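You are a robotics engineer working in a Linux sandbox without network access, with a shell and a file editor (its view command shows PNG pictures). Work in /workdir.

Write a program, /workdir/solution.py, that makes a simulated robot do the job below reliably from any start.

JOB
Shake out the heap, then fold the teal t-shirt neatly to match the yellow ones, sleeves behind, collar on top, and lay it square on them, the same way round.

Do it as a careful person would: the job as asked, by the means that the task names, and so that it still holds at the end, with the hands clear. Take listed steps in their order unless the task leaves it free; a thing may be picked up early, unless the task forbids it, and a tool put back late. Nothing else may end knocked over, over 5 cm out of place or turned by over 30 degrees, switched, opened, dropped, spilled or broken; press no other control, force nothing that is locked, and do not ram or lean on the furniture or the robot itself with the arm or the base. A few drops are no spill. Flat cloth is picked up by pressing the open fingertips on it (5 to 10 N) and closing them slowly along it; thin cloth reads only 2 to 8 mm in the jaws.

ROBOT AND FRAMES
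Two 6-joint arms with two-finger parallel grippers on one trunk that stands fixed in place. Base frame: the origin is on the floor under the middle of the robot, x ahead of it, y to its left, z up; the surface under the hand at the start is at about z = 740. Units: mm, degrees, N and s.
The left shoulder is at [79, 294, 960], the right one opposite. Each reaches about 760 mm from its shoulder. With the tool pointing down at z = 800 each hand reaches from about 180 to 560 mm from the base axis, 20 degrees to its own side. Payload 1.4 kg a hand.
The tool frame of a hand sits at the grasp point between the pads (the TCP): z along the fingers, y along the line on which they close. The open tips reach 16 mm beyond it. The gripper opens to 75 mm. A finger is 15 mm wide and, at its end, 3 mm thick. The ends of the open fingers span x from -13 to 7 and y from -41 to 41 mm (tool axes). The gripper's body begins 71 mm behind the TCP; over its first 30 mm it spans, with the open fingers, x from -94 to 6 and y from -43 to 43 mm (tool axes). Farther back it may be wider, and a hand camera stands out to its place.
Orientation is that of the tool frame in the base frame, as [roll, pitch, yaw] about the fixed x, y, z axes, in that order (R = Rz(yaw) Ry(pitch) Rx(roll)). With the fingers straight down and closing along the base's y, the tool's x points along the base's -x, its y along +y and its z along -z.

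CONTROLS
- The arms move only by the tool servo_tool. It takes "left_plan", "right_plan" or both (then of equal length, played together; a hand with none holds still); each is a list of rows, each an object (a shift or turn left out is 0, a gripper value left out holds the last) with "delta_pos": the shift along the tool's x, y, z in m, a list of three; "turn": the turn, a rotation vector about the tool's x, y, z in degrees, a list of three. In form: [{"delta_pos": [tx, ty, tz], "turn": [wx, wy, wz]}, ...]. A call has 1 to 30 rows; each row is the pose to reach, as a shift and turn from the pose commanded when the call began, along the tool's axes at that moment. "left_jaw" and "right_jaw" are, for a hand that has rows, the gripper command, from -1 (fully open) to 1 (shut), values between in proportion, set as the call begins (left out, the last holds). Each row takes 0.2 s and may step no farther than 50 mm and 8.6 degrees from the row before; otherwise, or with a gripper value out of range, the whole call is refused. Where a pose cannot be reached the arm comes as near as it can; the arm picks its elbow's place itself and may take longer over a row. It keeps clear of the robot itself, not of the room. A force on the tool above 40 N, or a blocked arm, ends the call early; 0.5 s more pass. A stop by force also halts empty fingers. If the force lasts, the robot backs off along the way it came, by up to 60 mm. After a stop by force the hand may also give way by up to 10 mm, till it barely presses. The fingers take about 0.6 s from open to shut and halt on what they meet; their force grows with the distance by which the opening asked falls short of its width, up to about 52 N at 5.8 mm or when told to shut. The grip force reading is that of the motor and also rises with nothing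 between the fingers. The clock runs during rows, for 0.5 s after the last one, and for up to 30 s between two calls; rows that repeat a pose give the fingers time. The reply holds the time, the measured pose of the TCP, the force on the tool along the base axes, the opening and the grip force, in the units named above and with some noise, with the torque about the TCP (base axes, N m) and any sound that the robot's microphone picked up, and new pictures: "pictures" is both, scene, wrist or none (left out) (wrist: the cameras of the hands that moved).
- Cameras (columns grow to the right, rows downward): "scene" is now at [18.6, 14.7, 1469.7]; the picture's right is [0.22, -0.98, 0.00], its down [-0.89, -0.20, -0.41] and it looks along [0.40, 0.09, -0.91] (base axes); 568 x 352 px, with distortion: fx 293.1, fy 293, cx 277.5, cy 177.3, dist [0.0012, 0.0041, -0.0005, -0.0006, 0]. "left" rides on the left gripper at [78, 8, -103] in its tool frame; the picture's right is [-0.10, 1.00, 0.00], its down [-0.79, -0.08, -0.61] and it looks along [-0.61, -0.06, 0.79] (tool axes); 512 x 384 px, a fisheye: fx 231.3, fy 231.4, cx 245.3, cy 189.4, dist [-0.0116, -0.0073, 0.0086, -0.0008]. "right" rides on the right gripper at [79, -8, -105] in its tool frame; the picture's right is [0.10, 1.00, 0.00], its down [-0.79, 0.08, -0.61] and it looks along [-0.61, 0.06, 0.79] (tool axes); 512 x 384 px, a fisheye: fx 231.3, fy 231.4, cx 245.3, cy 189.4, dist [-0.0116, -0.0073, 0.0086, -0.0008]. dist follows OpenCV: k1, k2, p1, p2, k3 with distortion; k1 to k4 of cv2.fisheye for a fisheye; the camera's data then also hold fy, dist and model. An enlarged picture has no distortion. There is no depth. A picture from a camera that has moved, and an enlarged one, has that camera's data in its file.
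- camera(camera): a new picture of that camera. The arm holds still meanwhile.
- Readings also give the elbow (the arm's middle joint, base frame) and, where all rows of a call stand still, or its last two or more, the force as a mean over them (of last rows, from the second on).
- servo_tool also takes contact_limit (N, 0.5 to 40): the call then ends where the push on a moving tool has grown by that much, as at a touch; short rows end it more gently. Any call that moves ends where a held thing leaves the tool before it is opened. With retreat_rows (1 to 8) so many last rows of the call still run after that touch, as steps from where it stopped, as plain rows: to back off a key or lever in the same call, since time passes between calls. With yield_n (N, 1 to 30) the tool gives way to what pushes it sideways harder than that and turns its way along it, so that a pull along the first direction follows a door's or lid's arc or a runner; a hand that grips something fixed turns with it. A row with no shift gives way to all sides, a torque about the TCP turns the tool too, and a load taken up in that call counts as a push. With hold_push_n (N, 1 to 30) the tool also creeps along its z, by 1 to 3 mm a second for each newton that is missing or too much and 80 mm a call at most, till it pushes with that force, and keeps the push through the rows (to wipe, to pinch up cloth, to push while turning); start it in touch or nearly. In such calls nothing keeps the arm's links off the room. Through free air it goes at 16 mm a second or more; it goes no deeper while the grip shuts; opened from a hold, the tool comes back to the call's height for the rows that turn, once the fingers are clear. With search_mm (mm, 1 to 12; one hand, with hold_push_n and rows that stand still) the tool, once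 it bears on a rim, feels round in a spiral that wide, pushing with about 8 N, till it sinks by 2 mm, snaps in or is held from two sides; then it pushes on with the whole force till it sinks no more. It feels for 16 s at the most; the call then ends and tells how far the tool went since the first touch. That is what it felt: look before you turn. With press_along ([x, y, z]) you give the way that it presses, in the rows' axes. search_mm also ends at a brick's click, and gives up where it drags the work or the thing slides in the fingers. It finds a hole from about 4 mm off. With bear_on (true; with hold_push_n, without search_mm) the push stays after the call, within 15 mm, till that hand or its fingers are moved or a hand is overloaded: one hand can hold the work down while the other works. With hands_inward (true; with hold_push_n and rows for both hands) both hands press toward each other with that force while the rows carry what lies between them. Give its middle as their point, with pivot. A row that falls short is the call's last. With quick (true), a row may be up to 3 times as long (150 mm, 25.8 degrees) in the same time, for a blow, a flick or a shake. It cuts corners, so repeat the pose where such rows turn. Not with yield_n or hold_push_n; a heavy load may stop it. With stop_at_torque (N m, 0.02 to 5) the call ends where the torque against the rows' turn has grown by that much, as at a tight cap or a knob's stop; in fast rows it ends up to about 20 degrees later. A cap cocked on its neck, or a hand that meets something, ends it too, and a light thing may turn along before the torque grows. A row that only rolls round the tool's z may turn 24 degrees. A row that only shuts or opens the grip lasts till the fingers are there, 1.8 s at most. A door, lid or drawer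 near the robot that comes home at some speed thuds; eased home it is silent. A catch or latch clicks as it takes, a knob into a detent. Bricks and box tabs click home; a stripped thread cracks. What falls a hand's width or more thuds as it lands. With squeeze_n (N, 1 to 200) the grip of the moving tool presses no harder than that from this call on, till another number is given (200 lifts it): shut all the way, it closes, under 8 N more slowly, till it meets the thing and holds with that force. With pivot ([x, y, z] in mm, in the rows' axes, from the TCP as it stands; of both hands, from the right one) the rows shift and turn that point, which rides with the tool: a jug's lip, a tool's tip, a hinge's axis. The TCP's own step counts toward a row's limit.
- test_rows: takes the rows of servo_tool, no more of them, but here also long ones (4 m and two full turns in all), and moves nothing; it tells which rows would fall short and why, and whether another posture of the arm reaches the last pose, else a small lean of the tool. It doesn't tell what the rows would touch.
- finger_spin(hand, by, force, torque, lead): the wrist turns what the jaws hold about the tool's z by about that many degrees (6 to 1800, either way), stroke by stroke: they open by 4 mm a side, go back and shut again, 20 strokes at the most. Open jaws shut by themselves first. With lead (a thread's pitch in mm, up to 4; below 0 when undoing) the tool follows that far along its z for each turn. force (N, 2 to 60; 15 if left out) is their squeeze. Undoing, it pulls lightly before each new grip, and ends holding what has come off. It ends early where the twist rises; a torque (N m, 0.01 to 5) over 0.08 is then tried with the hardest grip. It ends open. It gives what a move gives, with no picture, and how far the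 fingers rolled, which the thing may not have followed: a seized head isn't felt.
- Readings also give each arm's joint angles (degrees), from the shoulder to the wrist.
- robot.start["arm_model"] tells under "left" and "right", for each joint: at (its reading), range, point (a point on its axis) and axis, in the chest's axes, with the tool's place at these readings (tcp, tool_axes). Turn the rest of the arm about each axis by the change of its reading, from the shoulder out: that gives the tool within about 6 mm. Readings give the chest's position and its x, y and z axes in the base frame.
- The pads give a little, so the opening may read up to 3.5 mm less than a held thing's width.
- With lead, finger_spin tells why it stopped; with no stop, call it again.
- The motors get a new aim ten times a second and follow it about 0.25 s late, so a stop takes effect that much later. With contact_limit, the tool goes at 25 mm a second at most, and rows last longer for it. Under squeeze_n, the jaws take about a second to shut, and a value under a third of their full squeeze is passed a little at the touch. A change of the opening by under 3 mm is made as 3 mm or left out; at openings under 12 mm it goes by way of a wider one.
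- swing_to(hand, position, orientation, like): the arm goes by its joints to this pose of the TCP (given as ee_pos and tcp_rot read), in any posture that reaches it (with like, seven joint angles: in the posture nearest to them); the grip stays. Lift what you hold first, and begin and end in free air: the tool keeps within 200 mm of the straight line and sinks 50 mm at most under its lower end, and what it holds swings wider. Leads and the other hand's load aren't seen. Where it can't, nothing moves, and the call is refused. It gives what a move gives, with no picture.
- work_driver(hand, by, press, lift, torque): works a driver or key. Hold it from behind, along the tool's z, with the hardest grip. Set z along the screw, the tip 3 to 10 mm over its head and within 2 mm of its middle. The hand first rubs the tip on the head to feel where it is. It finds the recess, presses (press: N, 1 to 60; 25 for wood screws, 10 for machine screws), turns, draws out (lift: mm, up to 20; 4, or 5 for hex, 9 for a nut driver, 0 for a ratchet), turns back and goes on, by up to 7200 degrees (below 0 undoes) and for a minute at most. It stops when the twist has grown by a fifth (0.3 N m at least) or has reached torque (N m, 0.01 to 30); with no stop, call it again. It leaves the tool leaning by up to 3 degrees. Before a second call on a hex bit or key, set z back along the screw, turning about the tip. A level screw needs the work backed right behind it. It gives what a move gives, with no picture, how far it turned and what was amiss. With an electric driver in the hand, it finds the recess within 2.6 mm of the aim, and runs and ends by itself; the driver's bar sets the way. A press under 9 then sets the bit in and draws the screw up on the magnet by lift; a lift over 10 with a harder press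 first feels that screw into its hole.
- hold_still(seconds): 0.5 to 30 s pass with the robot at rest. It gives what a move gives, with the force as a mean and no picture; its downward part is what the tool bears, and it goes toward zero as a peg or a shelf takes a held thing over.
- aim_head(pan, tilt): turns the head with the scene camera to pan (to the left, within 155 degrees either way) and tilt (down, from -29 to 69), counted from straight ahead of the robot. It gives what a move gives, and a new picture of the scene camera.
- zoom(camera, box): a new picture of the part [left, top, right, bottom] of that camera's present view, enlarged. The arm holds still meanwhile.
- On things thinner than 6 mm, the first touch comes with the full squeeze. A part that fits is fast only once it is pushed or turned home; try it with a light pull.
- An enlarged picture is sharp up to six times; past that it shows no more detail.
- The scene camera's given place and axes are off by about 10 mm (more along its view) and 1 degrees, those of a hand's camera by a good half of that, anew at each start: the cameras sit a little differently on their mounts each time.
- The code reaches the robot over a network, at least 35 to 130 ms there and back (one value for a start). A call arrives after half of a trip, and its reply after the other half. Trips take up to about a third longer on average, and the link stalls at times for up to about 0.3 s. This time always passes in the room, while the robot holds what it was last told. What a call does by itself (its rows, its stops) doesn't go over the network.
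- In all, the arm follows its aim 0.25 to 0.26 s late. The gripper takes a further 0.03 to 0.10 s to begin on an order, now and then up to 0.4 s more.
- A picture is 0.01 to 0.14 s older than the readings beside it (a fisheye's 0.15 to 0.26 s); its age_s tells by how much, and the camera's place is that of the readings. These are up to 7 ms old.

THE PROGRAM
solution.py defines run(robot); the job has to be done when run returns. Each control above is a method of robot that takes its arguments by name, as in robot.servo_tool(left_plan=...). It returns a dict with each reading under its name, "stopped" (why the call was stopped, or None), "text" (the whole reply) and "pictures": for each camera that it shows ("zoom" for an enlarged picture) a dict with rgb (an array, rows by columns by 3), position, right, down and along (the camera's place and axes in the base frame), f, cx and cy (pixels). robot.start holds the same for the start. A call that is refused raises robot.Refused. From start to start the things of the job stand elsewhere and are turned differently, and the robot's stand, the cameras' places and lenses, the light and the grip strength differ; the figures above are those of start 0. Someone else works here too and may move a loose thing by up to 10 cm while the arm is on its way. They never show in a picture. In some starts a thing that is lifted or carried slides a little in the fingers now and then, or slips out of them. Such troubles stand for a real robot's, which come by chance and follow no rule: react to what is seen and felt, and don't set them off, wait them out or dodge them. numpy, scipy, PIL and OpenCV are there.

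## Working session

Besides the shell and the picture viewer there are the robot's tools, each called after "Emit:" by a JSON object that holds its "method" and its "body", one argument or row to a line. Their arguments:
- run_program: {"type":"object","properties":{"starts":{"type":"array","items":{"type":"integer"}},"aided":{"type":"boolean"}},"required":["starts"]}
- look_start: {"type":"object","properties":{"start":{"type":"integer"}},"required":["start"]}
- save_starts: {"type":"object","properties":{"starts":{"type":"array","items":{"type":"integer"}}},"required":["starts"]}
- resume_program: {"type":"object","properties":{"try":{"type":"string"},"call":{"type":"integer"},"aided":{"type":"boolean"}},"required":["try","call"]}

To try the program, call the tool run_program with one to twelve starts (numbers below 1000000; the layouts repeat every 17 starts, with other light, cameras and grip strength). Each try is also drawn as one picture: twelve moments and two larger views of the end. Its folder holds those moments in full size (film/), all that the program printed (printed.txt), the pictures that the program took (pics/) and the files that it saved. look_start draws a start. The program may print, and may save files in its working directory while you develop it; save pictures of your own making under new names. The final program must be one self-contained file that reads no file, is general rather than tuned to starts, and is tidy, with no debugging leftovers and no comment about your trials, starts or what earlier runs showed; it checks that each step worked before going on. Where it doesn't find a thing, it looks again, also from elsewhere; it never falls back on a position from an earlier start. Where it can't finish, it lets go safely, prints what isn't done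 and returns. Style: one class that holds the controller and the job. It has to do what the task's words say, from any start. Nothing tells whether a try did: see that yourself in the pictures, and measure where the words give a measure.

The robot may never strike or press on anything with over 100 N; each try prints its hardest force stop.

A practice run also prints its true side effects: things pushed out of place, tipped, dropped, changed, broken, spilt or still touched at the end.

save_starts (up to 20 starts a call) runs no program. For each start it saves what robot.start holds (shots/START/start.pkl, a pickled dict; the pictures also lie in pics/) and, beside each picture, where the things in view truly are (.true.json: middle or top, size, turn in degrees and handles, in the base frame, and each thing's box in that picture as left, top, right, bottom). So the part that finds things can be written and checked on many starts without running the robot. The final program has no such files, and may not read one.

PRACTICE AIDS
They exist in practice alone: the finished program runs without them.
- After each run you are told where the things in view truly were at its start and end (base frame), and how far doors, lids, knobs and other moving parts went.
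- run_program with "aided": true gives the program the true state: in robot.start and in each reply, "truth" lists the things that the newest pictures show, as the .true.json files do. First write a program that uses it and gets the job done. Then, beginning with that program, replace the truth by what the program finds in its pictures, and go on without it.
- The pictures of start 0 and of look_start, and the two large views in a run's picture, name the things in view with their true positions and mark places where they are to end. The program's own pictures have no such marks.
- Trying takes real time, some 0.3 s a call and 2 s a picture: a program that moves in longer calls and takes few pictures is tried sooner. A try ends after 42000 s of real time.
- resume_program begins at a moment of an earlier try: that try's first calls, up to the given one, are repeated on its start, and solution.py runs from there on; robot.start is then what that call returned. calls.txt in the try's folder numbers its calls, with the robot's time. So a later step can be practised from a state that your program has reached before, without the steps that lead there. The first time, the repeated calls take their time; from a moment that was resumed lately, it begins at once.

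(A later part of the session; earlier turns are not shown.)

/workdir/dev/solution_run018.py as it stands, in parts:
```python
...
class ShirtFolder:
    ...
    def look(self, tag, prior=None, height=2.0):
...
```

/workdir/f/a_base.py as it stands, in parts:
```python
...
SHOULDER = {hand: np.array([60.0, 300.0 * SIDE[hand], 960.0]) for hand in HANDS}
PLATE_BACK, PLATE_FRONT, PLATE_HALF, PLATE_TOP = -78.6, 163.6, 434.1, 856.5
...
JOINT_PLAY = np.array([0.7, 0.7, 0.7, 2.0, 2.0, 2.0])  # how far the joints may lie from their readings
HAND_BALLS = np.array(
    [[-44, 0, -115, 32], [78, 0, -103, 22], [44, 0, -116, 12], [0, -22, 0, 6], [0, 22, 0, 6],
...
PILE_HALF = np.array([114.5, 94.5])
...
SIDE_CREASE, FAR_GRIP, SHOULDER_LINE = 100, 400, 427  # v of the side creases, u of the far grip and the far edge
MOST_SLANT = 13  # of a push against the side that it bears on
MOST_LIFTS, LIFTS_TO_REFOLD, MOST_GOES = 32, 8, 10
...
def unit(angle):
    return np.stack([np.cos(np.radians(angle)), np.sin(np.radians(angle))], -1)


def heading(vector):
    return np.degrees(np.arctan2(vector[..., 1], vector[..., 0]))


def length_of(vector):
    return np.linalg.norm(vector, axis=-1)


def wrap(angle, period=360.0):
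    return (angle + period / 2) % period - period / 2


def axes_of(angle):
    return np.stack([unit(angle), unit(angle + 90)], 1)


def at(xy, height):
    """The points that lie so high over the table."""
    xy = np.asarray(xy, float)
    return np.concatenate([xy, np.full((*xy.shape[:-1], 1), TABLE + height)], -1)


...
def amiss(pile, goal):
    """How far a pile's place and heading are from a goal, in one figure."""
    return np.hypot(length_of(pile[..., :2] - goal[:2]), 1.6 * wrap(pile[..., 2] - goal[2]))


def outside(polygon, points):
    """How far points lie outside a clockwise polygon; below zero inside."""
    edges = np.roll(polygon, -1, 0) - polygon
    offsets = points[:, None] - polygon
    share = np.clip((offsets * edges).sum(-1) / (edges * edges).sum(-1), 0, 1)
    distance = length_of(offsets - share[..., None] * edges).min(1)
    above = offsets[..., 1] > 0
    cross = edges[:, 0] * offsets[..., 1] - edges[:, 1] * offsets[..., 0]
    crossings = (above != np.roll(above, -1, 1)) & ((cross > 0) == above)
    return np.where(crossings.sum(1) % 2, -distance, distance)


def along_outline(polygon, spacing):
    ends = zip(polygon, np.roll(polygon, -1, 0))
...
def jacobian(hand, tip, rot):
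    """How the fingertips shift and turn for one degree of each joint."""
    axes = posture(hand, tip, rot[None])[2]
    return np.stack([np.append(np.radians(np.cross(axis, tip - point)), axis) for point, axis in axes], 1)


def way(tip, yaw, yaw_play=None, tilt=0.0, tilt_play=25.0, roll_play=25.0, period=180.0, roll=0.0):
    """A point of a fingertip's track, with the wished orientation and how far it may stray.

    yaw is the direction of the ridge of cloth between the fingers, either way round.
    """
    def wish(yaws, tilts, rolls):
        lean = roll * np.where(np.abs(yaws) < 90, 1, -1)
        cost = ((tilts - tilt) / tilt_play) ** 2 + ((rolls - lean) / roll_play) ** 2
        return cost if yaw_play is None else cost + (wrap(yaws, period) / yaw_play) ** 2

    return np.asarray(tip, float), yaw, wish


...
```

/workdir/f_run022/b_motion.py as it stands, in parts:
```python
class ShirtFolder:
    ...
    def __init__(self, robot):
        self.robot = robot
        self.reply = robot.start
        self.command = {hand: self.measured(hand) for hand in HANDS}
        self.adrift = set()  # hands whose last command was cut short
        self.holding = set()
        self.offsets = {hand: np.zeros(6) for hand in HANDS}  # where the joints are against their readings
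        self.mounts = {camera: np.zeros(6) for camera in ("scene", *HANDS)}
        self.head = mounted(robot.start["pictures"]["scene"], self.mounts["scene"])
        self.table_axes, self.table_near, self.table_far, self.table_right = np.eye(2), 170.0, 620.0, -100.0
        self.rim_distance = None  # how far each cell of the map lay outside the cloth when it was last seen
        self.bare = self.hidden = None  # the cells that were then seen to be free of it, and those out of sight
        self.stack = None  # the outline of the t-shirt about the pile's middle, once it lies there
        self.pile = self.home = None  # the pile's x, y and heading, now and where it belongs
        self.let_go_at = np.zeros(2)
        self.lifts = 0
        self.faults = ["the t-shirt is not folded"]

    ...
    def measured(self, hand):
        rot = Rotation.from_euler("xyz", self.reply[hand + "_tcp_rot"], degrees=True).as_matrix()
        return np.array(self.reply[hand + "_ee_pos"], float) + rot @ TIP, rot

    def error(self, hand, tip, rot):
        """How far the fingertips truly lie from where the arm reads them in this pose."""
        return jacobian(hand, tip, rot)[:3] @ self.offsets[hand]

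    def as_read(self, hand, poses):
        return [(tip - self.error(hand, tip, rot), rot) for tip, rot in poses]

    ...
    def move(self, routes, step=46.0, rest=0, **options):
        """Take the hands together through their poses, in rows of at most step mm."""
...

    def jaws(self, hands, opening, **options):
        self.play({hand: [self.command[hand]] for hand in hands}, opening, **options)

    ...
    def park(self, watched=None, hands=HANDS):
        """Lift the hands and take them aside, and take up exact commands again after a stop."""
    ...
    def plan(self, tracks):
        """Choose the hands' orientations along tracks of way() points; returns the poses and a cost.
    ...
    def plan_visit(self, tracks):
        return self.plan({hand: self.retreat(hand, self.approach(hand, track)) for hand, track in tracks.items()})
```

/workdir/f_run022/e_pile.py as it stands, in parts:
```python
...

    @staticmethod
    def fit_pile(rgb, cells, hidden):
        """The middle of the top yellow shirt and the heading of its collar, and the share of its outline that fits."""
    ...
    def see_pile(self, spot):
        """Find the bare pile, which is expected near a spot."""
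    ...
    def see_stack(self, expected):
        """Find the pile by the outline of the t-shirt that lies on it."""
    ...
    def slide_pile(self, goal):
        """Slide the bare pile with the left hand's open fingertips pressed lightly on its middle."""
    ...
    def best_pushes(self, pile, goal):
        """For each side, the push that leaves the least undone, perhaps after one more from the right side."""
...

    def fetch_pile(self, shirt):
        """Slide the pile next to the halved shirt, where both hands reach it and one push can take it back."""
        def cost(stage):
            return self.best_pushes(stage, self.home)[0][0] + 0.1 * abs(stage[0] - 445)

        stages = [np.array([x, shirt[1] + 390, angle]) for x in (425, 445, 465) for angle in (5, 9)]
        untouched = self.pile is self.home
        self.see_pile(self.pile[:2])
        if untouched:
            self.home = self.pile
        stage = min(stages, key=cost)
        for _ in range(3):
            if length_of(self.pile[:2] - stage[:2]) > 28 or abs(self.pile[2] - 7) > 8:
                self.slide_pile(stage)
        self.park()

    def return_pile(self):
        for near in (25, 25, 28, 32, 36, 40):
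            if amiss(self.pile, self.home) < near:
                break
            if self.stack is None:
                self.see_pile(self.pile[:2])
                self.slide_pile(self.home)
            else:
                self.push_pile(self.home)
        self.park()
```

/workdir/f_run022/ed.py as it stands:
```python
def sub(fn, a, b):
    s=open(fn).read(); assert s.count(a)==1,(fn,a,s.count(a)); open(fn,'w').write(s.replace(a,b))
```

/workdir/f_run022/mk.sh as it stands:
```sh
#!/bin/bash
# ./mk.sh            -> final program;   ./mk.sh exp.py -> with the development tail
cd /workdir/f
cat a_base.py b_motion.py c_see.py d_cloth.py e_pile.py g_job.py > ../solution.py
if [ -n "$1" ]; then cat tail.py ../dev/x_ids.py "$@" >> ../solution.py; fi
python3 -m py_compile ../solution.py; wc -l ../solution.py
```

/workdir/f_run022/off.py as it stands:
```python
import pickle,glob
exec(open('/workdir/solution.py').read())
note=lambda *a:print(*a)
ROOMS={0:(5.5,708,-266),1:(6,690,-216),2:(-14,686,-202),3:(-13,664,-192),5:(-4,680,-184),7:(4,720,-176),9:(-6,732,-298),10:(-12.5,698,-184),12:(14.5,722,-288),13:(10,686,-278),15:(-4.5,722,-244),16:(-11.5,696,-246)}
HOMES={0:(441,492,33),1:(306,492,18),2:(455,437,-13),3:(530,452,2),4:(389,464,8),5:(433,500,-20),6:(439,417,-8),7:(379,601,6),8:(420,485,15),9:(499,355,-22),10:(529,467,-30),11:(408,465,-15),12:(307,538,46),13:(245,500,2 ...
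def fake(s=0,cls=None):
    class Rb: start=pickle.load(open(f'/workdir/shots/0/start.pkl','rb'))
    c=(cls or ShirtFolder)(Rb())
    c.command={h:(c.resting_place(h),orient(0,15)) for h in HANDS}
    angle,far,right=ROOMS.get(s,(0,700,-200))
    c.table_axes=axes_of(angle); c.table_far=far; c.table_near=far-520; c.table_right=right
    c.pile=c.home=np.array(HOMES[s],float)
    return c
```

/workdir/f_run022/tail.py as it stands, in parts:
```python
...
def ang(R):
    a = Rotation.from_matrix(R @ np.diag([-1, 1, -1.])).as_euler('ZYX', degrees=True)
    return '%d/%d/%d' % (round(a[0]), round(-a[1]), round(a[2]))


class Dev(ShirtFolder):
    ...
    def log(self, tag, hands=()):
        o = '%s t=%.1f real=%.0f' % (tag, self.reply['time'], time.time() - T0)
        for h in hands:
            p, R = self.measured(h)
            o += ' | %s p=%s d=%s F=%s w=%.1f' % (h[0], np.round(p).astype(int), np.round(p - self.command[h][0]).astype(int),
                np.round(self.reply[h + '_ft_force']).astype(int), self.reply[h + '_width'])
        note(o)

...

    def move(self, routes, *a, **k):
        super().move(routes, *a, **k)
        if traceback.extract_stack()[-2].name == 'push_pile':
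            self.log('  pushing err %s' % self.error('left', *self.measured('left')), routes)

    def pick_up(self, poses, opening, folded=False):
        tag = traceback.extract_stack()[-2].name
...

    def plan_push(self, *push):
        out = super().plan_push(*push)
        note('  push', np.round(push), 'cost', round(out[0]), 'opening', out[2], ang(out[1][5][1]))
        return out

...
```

```bash
cd /workdir/f; python3 - <<'E'
from ed import sub
sub('a_base.py','''HAND_BALLS = np.array(''','''JOINT_LAGS = np.array([[-0.3, -1.9, -1.4, -1.1, -0.75, -0.8], [0.2, 1.2, 0.9, 1.0, 0.75, 0.8]])  # by friction, each way
HAND_BALLS = np.array(''')
sub('a_base.py','''def way(tip,''','''def with_joints_turned(hand, pose, angles):
    motion = jacobian(hand, *pose) @ angles
    return pose[0] + motion[:3], Rotation.from_rotvec(motion[3:], degrees=True).as_matrix() @ pose[1]


def joint_turns(hand, start, end):
    """The turns of the joints that lead from one pose to another close by."""
    motion = np.r_[end[0] - start[0], Rotation.from_matrix(end[1] @ start[1].T).as_rotvec(degrees=True)]
    return np.linalg.lstsq(jacobian(hand, *start), motion, rcond=None)[0]


def way(tip,''')
sub('a_base.py','''        self.mounts = {camera''','''        self.lags = JOINT_LAGS  # of the left arm, as last felt
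        self.mounts = {camera''')
sub('a_base.py','''MOST_SLANT = 13  # of a push against the side that it bears on''','''MOST_SLANT, MOST_BEND = 7, 0.33  # of a push: against the side that it bears on, and its turn per mm''')
sub('a_base.py','''    """How far a pile's place and heading are from a goal, in one figure."""
    return np.hypot(length_of(pile[..., :2] - goal[:2]), 1.6 * wrap(pile[..., 2] - goal[2]))
''','''    """How far a pile's place and heading are from a goal, in one figure."""
    return np.hypot(length_of(pile[..., :2] - goal[:2]), 1.6 * wrap(pile[..., 2] - goal[2]))


def cramped(pile):
    """How far the robot's base plate reaches into the room that a t-shirt on the pile needs."""
    edge = PLATE_FRONT + 1j * (PLATE_HALF - np.arange(0, 200, 40))
    own = (edge - (pile[..., :2] @ [1, 1j])[..., None]) * np.exp(-1j * np.radians(pile[..., 2:]))
    return np.minimum(PILE_HALF[0] + 14 - np.abs(own.real), PILE_HALF[1] + 25 - np.abs(own.imag)).max(-1).clip(0)


def pushed(pile, push):
    """Where a push takes the pile. A push is its direction in the pile's axes, its slant, length and turn."""
    side, slant, length, turn = np.moveaxis(push, -1, 0)
    shift = unit(pile[..., 2] + side + slant + turn / 2) * length[..., None]
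    return pile + np.stack(np.broadcast_arrays(shift[..., 0], shift[..., 1], turn), -1)
''')
sub('b_motion.py','''    def jaws(self''','''    def glide(self, goal):
        """Take the left fingertips exactly to a pose: each joint's command leads by the lag that friction causes."""
        start, goal = self.measured("left"), with_joints_turned("left", goal, -self.offsets["left"])
        forward = (1 + np.tanh(joint_turns("left", start, goal) / 0.3)) / 2
        lead = self.lags[0] * (1 - forward) + self.lags[1] * forward
        self.move({"left": [with_joints_turned("left", pose, lead) for pose in (start, goal)]}, step=16)
        end = self.measured("left")
        felt = np.clip(joint_turns("left", end, self.command["left"]), JOINT_LAGS - 0.8, JOINT_LAGS + 0.8)
        self.lags = np.where(joint_turns("left", start, end) * [[-1], [1]] > 0.5, felt, self.lags)

    def jaws(self''')
s=open('e_pile.py').read()
a=s.index('    @staticmethod\n    def pushed'); b=s.index('    def fetch_pile')
s=s[:a]+'''    def undone(self, pile):
        return amiss(pile, self.home) + 3 * cramped(pile)

    def pushes_home(self, pile):
        """For each bend, the pushes from the right, the near and the far side that get the pile nearest home."""
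        side, bend = (grid.ravel() for grid in np.meshgrid([90, 0, 180], np.linspace(-1, 1, 31) * MOST_BEND))
        way_home = self.home[:2] - pile[..., :2]
        wished = wrap(heading(way_home) - pile[..., 2] - side - bend * length_of(way_home) / 2)
        slant = np.clip(wished, -MOST_SLANT, MOST_SLANT)
        length = length_of(way_home) * np.cos(np.radians(wished - slant)) - cramped(self.home) * (side == 180)
        return np.stack(np.broadcast_arrays(side, slant, length.clip(8), length.clip(8) * bend), -1)

    def effort(self, pile, push):
        """The risk in a push, weighed as mm left undone."""
        side, slant, length, turn = np.moveaxis(push, -1, 0)
        start, end = pile[..., :2] - 155 * unit(pile[..., 2] + side), pushed(pile, push)
        awkward = np.max([length_of(start - SHOULDER["left"][:2]) - 510, 240 - start[..., 0],
                          end[..., :2] @ self.table_axes[:, 0] + 160 - self.table_far, 2 * cramped(end)], axis=0)
        return 3 + 3 * (side != 90) + 0.02 * length + 40 * (turn / length) ** 2 + (slant / 5) ** 2 + awkward.clip(0) / 2

    def best_push(self, pile):
        """The first of the one or two pushes that leave the least undone, and how much that is with their effort."""
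        grid = np.meshgrid([90, 0, 180], 0, np.arange(20, 400, 15), np.linspace(-1, 1, 13) * MOST_BEND)
        first = np.vstack([np.stack([*grid[:3], grid[2] * grid[3]], -1).reshape(-1, 4), self.pushes_home(pile)])
        between = pushed(pile, first)[:, None]
        second = self.pushes_home(between)
        left = np.minimum(self.undone(between), self.undone(pushed(between, second)) + self.effort(between, second))
        cost = left.min(1) + self.effort(pile, first)
        return first[cost.argmin()], cost.min()

    def plan_push(self, push):
        """Plan a push with both fingertips of the left hand low on the pile's side, or a short one with shut jaws."""
        side, slant, length, turn = push
        depth, plans = PILE_HALF[int(side == 90)] + 10, []
        offset = np.clip(-depth * np.tan(np.radians(slant)) - 8000 * np.radians(turn) / length, -50, 50)
        stages = [(0, 32, 10), (0, 6, 10), *((share, 0, 10) for share in np.linspace(0, 1, 2 + int(length / 35))[1:])]
        for facing, tilt, roll, opening in ((180, -15, 0, 75), (0, 45, 0, 75), (-90, 0, 40, 0))[:2 + (length < 135)]:
            track = []
            for share, back, height in (*stages, (1, 30, 22)):
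                pile = pushed(self.pile, push * [1, 1, share * (1 + 8 / length * (not opening)), share])
                tip = at(pile[:2] + axes_of(pile[2] + side) @ [-depth - back, offset], height + 4 * (tilt > 0))
                yaw = pile[2] + side + facing
                track.append(way(tip, yaw, 3, tilt, 8, 4, 360) if opening else way(tip, yaw, 15, 0, 20, 6, roll=roll))
            poses, cost = self.plan_visit({"left": track})
            plans.append((cost + 40 * (not opening), poses["left"], opening))
        return min(plans, key=lambda plan: plan[0])

    def push_pile(self, push):
        """Push the pile by its side, below the t-shirt that lies on it; a long push ends early, for a new look."""
        if push[2] > 200:
            push = push * [1, 1, 0.6, 0.6]
        cost, poses, opening = self.plan_push(push)
        if cost > 250:
            raise RuntimeError("the left hand cannot get at the pile's side")
        self.move({"left": self.as_read("left", poses[:3])}, opening=opening)
        for pose in poses[3:-3]:
            self.glide(pose)
        self.move({"left": poses[-3:-2]})
        self.see_stack(pushed(self.pile, push))

'''+s[b:]
open('e_pile.py','w').write(s)
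sub('e_pile.py','''        """Slide the pile next to the halved shirt, where both hands reach it and one push can take it back."""
        def cost(stage):
            return self.best_pushes(stage, self.home)[0][0] + 0.1 * abs(stage[0] - 445)

        stages = [np.array([x, shirt[1] + 390, angle]) for x in (425, 445, 465) for angle in (5, 9)]
''','''        """Slide the pile next to the halved shirt, where both hands reach it."""
''')
sub('e_pile.py','''        stage = min(stages, key=cost)
''','''        stage = np.array([445, shirt[1] + 390, 7])
''')
sub('e_pile.py','abs(self.pile[2] - 7) > 8','abs(self.pile[2] - stage[2]) > 8')
s=open('e_pile.py').read()
a=s.index('    def return_pile')
s=s[:a]+'''    def return_pile(self):
        for near in (22, 22, 22, 25, 28, 32, 36, 40):
            if self.undone(self.pile) < near or self.stack is None and amiss(self.pile, self.home) < near:
                break
            if self.stack is None:
                self.see_pile(self.pile[:2])
                self.slide_pile(self.home)
                continue
            push, left = self.best_push(self.pile)
            if left > self.undone(self.pile):
                break
            self.push_pile(push)
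        self.park()

'''
open('e_pile.py','w').write(s)
sub('tail.py','''    def plan_push(self, *push):
        out = super().plan_push(*push)''','''    def glide(self, goal):
        super().glide(goal)
        p, R = with_joints_turned('left', self.measured('left'), self.offsets['left'])
        note('   glide', np.round(p).astype(int), 'miss', (p - goal[0]).round(), Rotation.from_matrix(R @ goal[1].T).as_rotvec(degrees=True), 'F', np.round(self.reply['left_ft_force']))

    def plan_push(self, push):
        out = super().plan_push(push)''')
sub('tail.py','''    def move(self, routes, *a, **k):
        super().move(routes, *a, **k)
        if traceback.extract_stack()[-2].name == 'push_pile':
            self.log('  pushing err %s' % self.error('left', *self.measured('left')), routes)

''','')
E
./mk.sh none.py
cat > o16.py <<'E'
exec(open('off.py').read())
import time
for s in HOMES:
    c=fake(s); c.pile=np.array([450.,258,7]); out=[]
    t=time.time()
    for k in range(7):
        if c.undone(c.pile)<22: break
        push,left=c.best_push(c.pile)
        if left>c.undone(c.pile): break
        if push[2]>200: push=push*[1,1,.6,.6]
        cost,poses,op=c.plan_push(push)
        out.append('%s c%d/%d %s'%(push.round().astype(int),cost,op,ang(poses[5][1]))); c.pile=pushed(c.pile,push)
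    print(s,HOMES[s],'cr',cramped(c.home).round(),*out,c.pile.round(),round(time.time()-t))
E
python3 o16.py
```

```text
1535 ../solution.pyTraceback (most recent call last):
  File "<stdin>", line 16, in <module>
  File "/workdir/f/ed.py", line 2, in sub
    s=open(fn).read(); assert s.count(a)==1,(fn,a,s.count(a)); open(fn,'w').write(s.replace(a,b))
                              ^^^^^^^^^^^^^
AssertionError: ('a_base.py', '        self.mounts = {camera', 0)
Traceback (most recent call last):
  File "/workdir/f/o16.py", line 7, in <module>
    if c.undone(c.pile)<22: break
       ^^^^^^^^
AttributeError: 'ShirtFolder' object has no attribute 'undone'
```

```bash
cd /workdir/f; cat > p5.py <<'E'
from ed import sub
sub('b_motion.py','''        self.mounts = {camera''','''        self.lags = JOINT_LAGS  # of the left arm, as last felt
        self.mounts = {camera''')
sub('a_base.py','''MOST_SLANT = 13  # of a push against the side that it bears on''','''MOST_SLANT, MOST_BEND = 7, 0.33  # of a push: against the side that it bears on, and its turn per mm''')
sub('a_base.py','''    return np.hypot(length_of(pile[..., :2] - goal[:2]), 1.6 * wrap(pile[..., 2] - goal[2]))
''','''    return np.hypot(length_of(pile[..., :2] - goal[:2]), 1.6 * wrap(pile[..., 2] - goal[2]))


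def cramped(pile):
    """How far the robot's base plate reaches into the room that a t-shirt on the pile needs."""
    edge = PLATE_FRONT + 1j * (PLATE_HALF - np.arange(0, 200, 40))
    own = (edge - (pile[..., :2] @ [1, 1j])[..., None]) * np.exp(-1j * np.radians(pile[..., 2:]))
    return np.minimum(PILE_HALF[0] + 14 - np.abs(own.real), PILE_HALF[1] + 25 - np.abs(own.imag)).max(-1).clip(0)


def pushed(pile, push):
    """Where a push takes the pile. A push is its direction in the pile's axes, its slant, length and turn."""
    side, slant, length, turn = np.moveaxis(push, -1, 0)
    shift = unit(pile[..., 2] + side + slant + turn / 2) * length[..., None]
    return pile + np.stack(np.broadcast_arrays(shift[..., 0], shift[..., 1], turn), -1)
''')
sub('b_motion.py','''    def jaws(self''','''    def glide(self, goal):
        """Take the left fingertips exactly to a pose: each joint's command leads by the lag that friction causes."""
        start, goal = self.measured("left"), with_joints_turned("left", goal, -self.offsets["left"])
        forward = (1 + np.tanh(joint_turns("left", start, goal) / 0.3)) / 2
        lead = self.lags[0] * (1 - forward) + self.lags[1] * forward
        self.move({"left": [with_joints_turned("left", pose, lead) for pose in (start, goal)]}, step=16)
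        end = self.measured("left")
        felt = np.clip(joint_turns("left", end, self.command["left"]), JOINT_LAGS - 0.8, JOINT_LAGS + 0.8)
        self.lags = np.where(joint_turns("left", start, end) * [[-1], [1]] > 0.5, felt, self.lags)

    def jaws(self''')
s=open('e_pile.py').read()
a=s.index('    @staticmethod\n    def pushed'); b=s.index('    def fetch_pile')
s=s[:a]+'''    def undone(self, pile):
        return amiss(pile, self.home) + 3 * cramped(pile)

    def pushes_home(self, pile):
        """For each bend, the pushes from the right, the near and the far side that get the pile nearest home."""
        side, bend = (grid.ravel() for grid in np.meshgrid([90, 0, 180], np.linspace(-1, 1, 31) * MOST_BEND))
        way_home = self.home[:2] + cramped(self.home) * unit(self.home[2]) - pile[..., :2]
        wished = wrap(heading(way_home) - pile[..., 2] - side - bend * length_of(way_home) / 2)
        slant = np.clip(wished, -MOST_SLANT, MOST_SLANT)
        length = np.maximum(length_of(way_home) * np.cos(np.radians(wished - slant)), 8)
        return np.stack(np.broadcast_arrays(side, slant, length, length * bend), -1)

    def effort(self, pile, push):
        """The risk in a push, weighed as mm left undone."""
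        side, slant, length, turn = np.moveaxis(push, -1, 0)
        start, end = pile[..., :2] - 155 * unit(pile[..., 2] + side), pushed(pile, push)
        awkward = np.max([length_of(start - SHOULDER["left"][:2]) - 510, 240 - start[..., 0],
                          end[..., :2] @ self.table_axes[:, 0] + 160 - self.table_far, 2 * cramped(end)], axis=0)
        return 3 + 3 * (side != 90) + 0.02 * length + 40 * (turn / length) ** 2 + (slant / 5) ** 2 + awkward / 2

    def best_push(self, pile):
        """The first of the one or two pushes that leave the least undone, and how much that is with their effort."""
        grid = np.meshgrid([90, 0, 180], 0, np.arange(20, 400, 15), np.linspace(-1, 1, 13) * MOST_BEND)
        first = np.vstack([np.stack([*grid[:3], grid[2] * grid[3]], -1).reshape(-1, 4), self.pushes_home(pile)])
        between = pushed(pile, first)[:, None]
        second = self.pushes_home(between)
        left = np.minimum(self.undone(between), self.undone(pushed(between, second)) + self.effort(between, second))
        cost = left.min(1) + self.effort(pile, first)
        return first[cost.argmin()], cost.min()

    def plan_push(self, push):
        """Plan a push with both fingertips of the left hand low on the pile's side, or a short one with shut jaws."""
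        side, slant, length, turn = push
        depth, plans = PILE_HALF[int(side == 90)] + 10, []
        offset = np.clip(-depth * np.tan(np.radians(slant)) - 8000 * np.radians(turn) / length, -50, 50)
        stages = [(0, 32, 10), (0, 6, 10), *((share, 0, 10) for share in np.linspace(0, 1, 2 + int(length / 35))[1:])]
        for facing, tilt, roll, opening in ((180, -15, 0, 75), (0, 45, 0, 75), (-90, 0, 40, 0))[:2 + (length < 135)]:
            track = []
            for share, back, height in (*stages, (1, 30, 22)):
                pile = pushed(self.pile, push * [1, 1, share * (1 + 8 / length * (not opening)), share])
                tip = at(pile[:2] + axes_of(pile[2] + side) @ [-depth - back, offset], height + 4 * (tilt > 0))
                yaw = pile[2] + side + facing
                track.append(way(tip, yaw, 3, tilt, 8, 4, 360) if opening else way(tip, yaw, 15, 0, 20, 6, roll=roll))
            poses, cost = self.plan_visit({"left": track})
            plans.append((cost + 40 * (not opening), poses["left"], opening))
        return min(plans, key=lambda plan: plan[0])

    def push_pile(self, push):
        """Push the pile by its side, below the t-shirt that lies on it; a long push ends early, for a new look."""
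        if push[2] > 200:
            push = push * [1, 1, 0.6, 0.6]
        cost, poses, opening = self.plan_push(push)
        if cost > 250:
            raise RuntimeError("the left hand cannot get at the pile's side")
        self.move({"left": self.as_read("left", poses[:3])}, opening=opening)
        for pose in poses[3:-3]:
            self.glide(pose)
        self.move({"left": poses[-3:-2]})
        self.see_stack(pushed(self.pile, push))

'''+s[b:]
open('e_pile.py','w').write(s)
sub('e_pile.py','''        """Slide the pile next to the halved shirt, where both hands reach it and one push can take it back."""
        def cost(stage):
            return self.best_pushes(stage, self.home)[0][0] + 0.1 * abs(stage[0] - 445)

        stages = [np.array([x, shirt[1] + 390, angle]) for x in (425, 445, 465) for angle in (5, 9)]
''','''        """Slide the pile next to the halved shirt, where both hands reach it."""
''')
sub('e_pile.py','''        stage = min(stages, key=cost)
''','''        stage = np.array([445, shirt[1] + 390, 7])
''')
sub('e_pile.py','abs(self.pile[2] - 7) > 8','abs(self.pile[2] - stage[2]) > 8')
s=open('e_pile.py').read()
a=s.index('    def return_pile')
s=s[:a]+'''    def return_pile(self):
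        for near in (22, 22, 22, 25, 28, 32, 36, 40):
            if self.undone(self.pile) < near or self.stack is None and amiss(self.pile, self.home) < near:
                break
            if self.stack is None:
                self.see_pile(self.pile[:2])
                self.slide_pile(self.home)
                continue
            push, left = self.best_push(self.pile)
            if left > self.undone(self.pile):
                break
            self.push_pile(push)
        self.park()

'''
open('e_pile.py','w').write(s)
sub('tail.py','''    def plan_push(self, *push):
        out = super().plan_push(*push)''','''    def glide(self, goal):
        super().glide(goal)
        p, R = with_joints_turned('left', self.measured('left'), self.offsets['left'])
        note('   glide', np.round(p).astype(int), 'miss', (p - goal[0]).round(), Rotation.from_matrix(R @ goal[1].T).as_rotvec(degrees=True), 'F', np.round(self.reply['left_ft_force']))

    def plan_push(self, push):
        out = super().plan_push(push)''')
sub('tail.py','''    def move(self, routes, *a, **k):
        super().move(routes, *a, **k)
        if traceback.extract_stack()[-2].name == 'push_pile':
            self.log('  pushing err %s' % self.error('left', *self.measured('left')), routes)

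''','')
E
python3 p5.py; ./mk.sh none.py; python3 o16.py
```

```text
1555 ../solution.py
0 (441, 492, 33) cr 0.0 [ 0  0 65  0] c48/75 7/40/0 [ 90  -2 143  16] c40/75 -80/-5/0 [90 -2 97 11] c14/75 -64/-15/0 [441. 492.  33.] 3
1 (306, 492, 18) cr 0.0 [ 90   0 155  43] c15/75 -74/-10/0 [ 90   2 120 -32] c4/75 -48/-15/0 [306. 492.  18.] 2
2 (455, 437, -13) cr 0.0 [ 90   1 179 -20] c12/75 -86/-15/0 [455. 437. -13.] 1
3 (530, 452, 2) cr 0.0 [ 0  0 80 -9] c52/75 4/40/0 [ 90   0 190   4] c23/75 -91/-10/0 [530. 452.   2.] 2
4 (389, 464, 8) cr 0.0 [90  0 80 13] c12/75 -79/-15/0 [ 90   4 135 -12] c9/75 -73/-15/0 [389. 464.   8.] 2
5 (433, 500, -20) cr 0.0 [90  0 80  9] c12/75 -80/-15/0 [ 90   3 164 -36] c26/75 -81/-15/0 [433. 500. -20.] 2
6 (439, 417, -8) cr 0.0 [ 90   4 159 -14] c12/75 -86/-15/0 [439. 417.  -7.] 1
7 (379, 601, 6) cr 0.0 [ 90   5 210   0] c12/75 -83/-15/0 [ 90   5 140   0] c11/75 -83/-15/0 [379. 601.   7.] 1
8 (420, 485, 15) cr 0.0 [90  0 20 -1] c12/75 -84/-15/0 [ 90  -3 125   6] c12/75 -83/-15/0 [90 -3 84  4] c10/75 -77/-15/0 [420. 485.  15.] 3
9 (499, 355, -22) cr 0.0 [ 90   0 110 -24] c13/75 -89/-15/0 [ 0  2 41 -5] c120/0 61/-20/-30 [499. 355. -22.] 2
10 (529, 467, -30) cr 0.0 [ 90   0 170 -47] c59/75 -92/-15/0 [90  1 55 10] c9/75 55/45/0 [529. 467. -30.] 2
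11 (408, 465, -15) cr 0.0 [90  0 80 13] c12/75 -79/-15/0 [ 90   7 131 -35] c10/75 -78/-15/0 [409. 465. -14.] 2
12 (307, 538, 46) cr 0.0 [90  0 20  0] c11/75 -83/-15/0 [ 90   2 177  23] c11/75 -79/-15/0 [ 90   1 122  16] c7/75 -56/-15/0 [307. 538.  47.] 3
13 (245, 500, 20) cr 29.0 [ 90   0 170  47] c19/75 -74/-10/0 [ 90   3 139 -31] c4/75 -44/-15/0 [273. 510.  23.] 1
14 (429, 460, 35) cr 0.0 [ 0  0 65  0] c48/75 7/40/0 [ 90   3 127  17] c49/75 -79/0/0 [90  3 86 11] c18/75 -62/-10/0 [429. 460.  35.] 3
15 (525, 418, 1) cr 0.0 [ 90   0 155   0] c11/75 -83/-15/0 [ 0  0 94 -6] c123/0 -75/-20/30 [525. 418.   1.] 2
16 (566, 278, 9) cr 0.0 [  0   1 118   3] c45/75 8/40/0 [566. 278.  10.] 1
```

```bash
cd /workdir/f; cat > p6.py <<'E'
from ed import sub
sub('e_pile.py','''        awkward = np.max([length_of(start - SHOULDER["left"][:2]) - 510, 240 - start[..., 0],
                          end[..., :2] @ self.table_axes[:, 0] + 160 - self.table_far, 2 * cramped(end)], axis=0)
        return 3 + 3 * (side != 90) + 0.02 * length + 40 * (turn / length) ** 2 + (slant / 5) ** 2 + awkward / 2
''','''        awkward = np.max([length_of(start - SHOULDER["left"][:2]) - 485, 240 - start[..., 0], 2 * cramped(end),
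                          (start[..., 1] - 330) * (side == 0),
                          end[..., :2] @ self.table_axes[:, 0] + 160 - self.table_far], axis=0)
        return 3 + 3 * (side != 90) + 0.02 * length + 0.3 * turn**2 / length + (slant / 5) ** 2 + awkward / 2
''')
sub('e_pile.py','''        left = np.minimum(self.undone(between), self.undone(pushed(between, second)) + self.effort(between, second))
        cost = left.min(1) + self.effort(pile, first)
''','''        after_one, after_two = (np.hypot(self.undone(end), 10) for end in (between, pushed(between, second)))
        cost = np.minimum(after_one, after_two + self.effort(between, second)).min(1) + self.effort(pile, first)
''')
E
python3 p6.py; ./mk.sh none.py; python3 o16.py
```

```text
1556 ../solution.py
0 (441, 492, 33) cr 0.0 [ 0  0 50 -6] c52/75 4/40/0 [ 90  -3 143  19] c19/75 -85/-10/0 [90 -3 97 13] c11/75 -65/-15/0 [441. 492.  33.] 3
1 (306, 492, 18) cr 0.0 [ 90   0 140  38] c16/75 -75/-10/0 [ 90   5 136 -27] c5/75 -51/-15/0 [306. 492.  19.] 1
2 (455, 437, -13) cr 0.0 [ 90   1 179 -20] c12/75 -86/-15/0 [455. 437. -13.] 1
3 (530, 452, 2) cr 0.0 [  0   0  65 -14] c56/75 0/40/0 [ 90  -1 195   9] c16/75 -96/-15/0 [530. 452.   1.] 2
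4 (389, 464, 8) cr 0.0 [ 90   7 129   3] c12/75 -82/-15/0 [90  7 86 -2] c11/75 -81/-15/0 [392. 465.   8.] 2
5 (433, 500, -20) cr 0.0 [ 90   0 110   6] c11/75 -81/-15/0 [ 90   2 134 -32] c25/75 -85/-15/0 [433. 500. -19.] 2
6 (439, 417, -8) cr 0.0 [ 90   4 159 -14] c12/75 -86/-15/0 [439. 417.  -7.] 1
7 (379, 601, 6) cr 0.0 [ 90   5 210   0] c12/75 -83/-15/0 [ 90   5 140   0] c11/75 -83/-15/0 [379. 601.   7.] 1
8 (420, 485, 15) cr 0.0 [ 90  -2 137   3] c11/75 -82/-15/0 [90 -3 92  4] c11/75 -79/-15/0 [420. 485.  14.] 2
9 (499, 355, -22) cr 0.0 [ 0  0 35 -6] c57/75 4/40/0 [ 90   2  96 -23] c15/75 -96/-15/0 [499. 355. -22.] 2
10 (529, 467, -30) cr 0.0 [ 90  -7 134 -24] c13/75 -89/-15/0 [ 90  -7  93 -14] c12/75 69/45/0 [525. 469. -31.] 2
11 (408, 465, -15) cr 0.0 [90  0 95 16] c12/75 -78/-15/0 [ 90   4 117 -36] c10/75 -76/-15/0 [408. 465. -13.] 2
12 (307, 538, 46) cr 0.0 [ 90  -1 189  25] c11/75 -79/-15/0 [ 90   0 131  14] c7/75 -55/-15/0 [307. 538.  46.] 2
13 (245, 500, 20) cr 29.0 [ 90   0 125  41] c26/75 -73/-10/0 [ 90   4 185 -24] c5/75 -46/-15/0 [273. 510.  24.] 2
14 (429, 460, 35) cr 0.0 [ 90   0  80 -13] c12/75 -87/-15/0 [ 90  -5 124  41] c16/75 -86/-15/0 [429. 460.  35.] 2
15 (525, 418, 1) cr 0.0 [  0   0  65 -11] c55/75 2/40/0 [ 90  -2 158   3] c16/75 -93/-15/0 [525. 418.  -0.] 2
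16 (566, 278, 9) cr 0.0 [  0   1 118   3] c45/75 8/40/0 [566. 278.  10.] 1
```

```bash
cd /workdir/f; ls; wc -l a_base.py b_motion.py c_see.py d_cloth.py e_pile.py g_job.py tail.py x22.py; cat mk.sh
```

```text
a_base.py
b_motion.py
c_see.py
d_cloth.py
e_pile.py
ed.py
edges.py
g_job.py
jo.py
judge.py
mk.sh
none.py
o1.py
o10.py
o11.py
o12.py
o13.py
o14.py
o15.py
o16.py
o2.py
o3.py
o4.py
o5.py
o6.py
o7.py
o8.py
o9.py
off.py
p1.py
p2.py
p3.py
p4.py
p5.py
p6.py
tail.py
x19.py
x20.py
x21.py
x22.py
x23.py
  288 a_base.py
  230 b_motion.py
  265 c_see.py
  274 d_cloth.py
  167 e_pile.py
  145 g_job.py
  181 tail.py
    6 x22.py
 1556 total
#!/bin/bash
# ./mk.sh            -> final program;   ./mk.sh exp.py -> with the development tail
cd /workdir/f
cat a_base.py b_motion.py c_see.py d_cloth.py e_pile.py g_job.py > ../solution.py
if [ -n "$1" ]; then cat tail.py ../dev/x_ids.py "$@" >> ../solution.py; fi
python3 -m py_compile ../solution.py; wc -l ../solution.py
```

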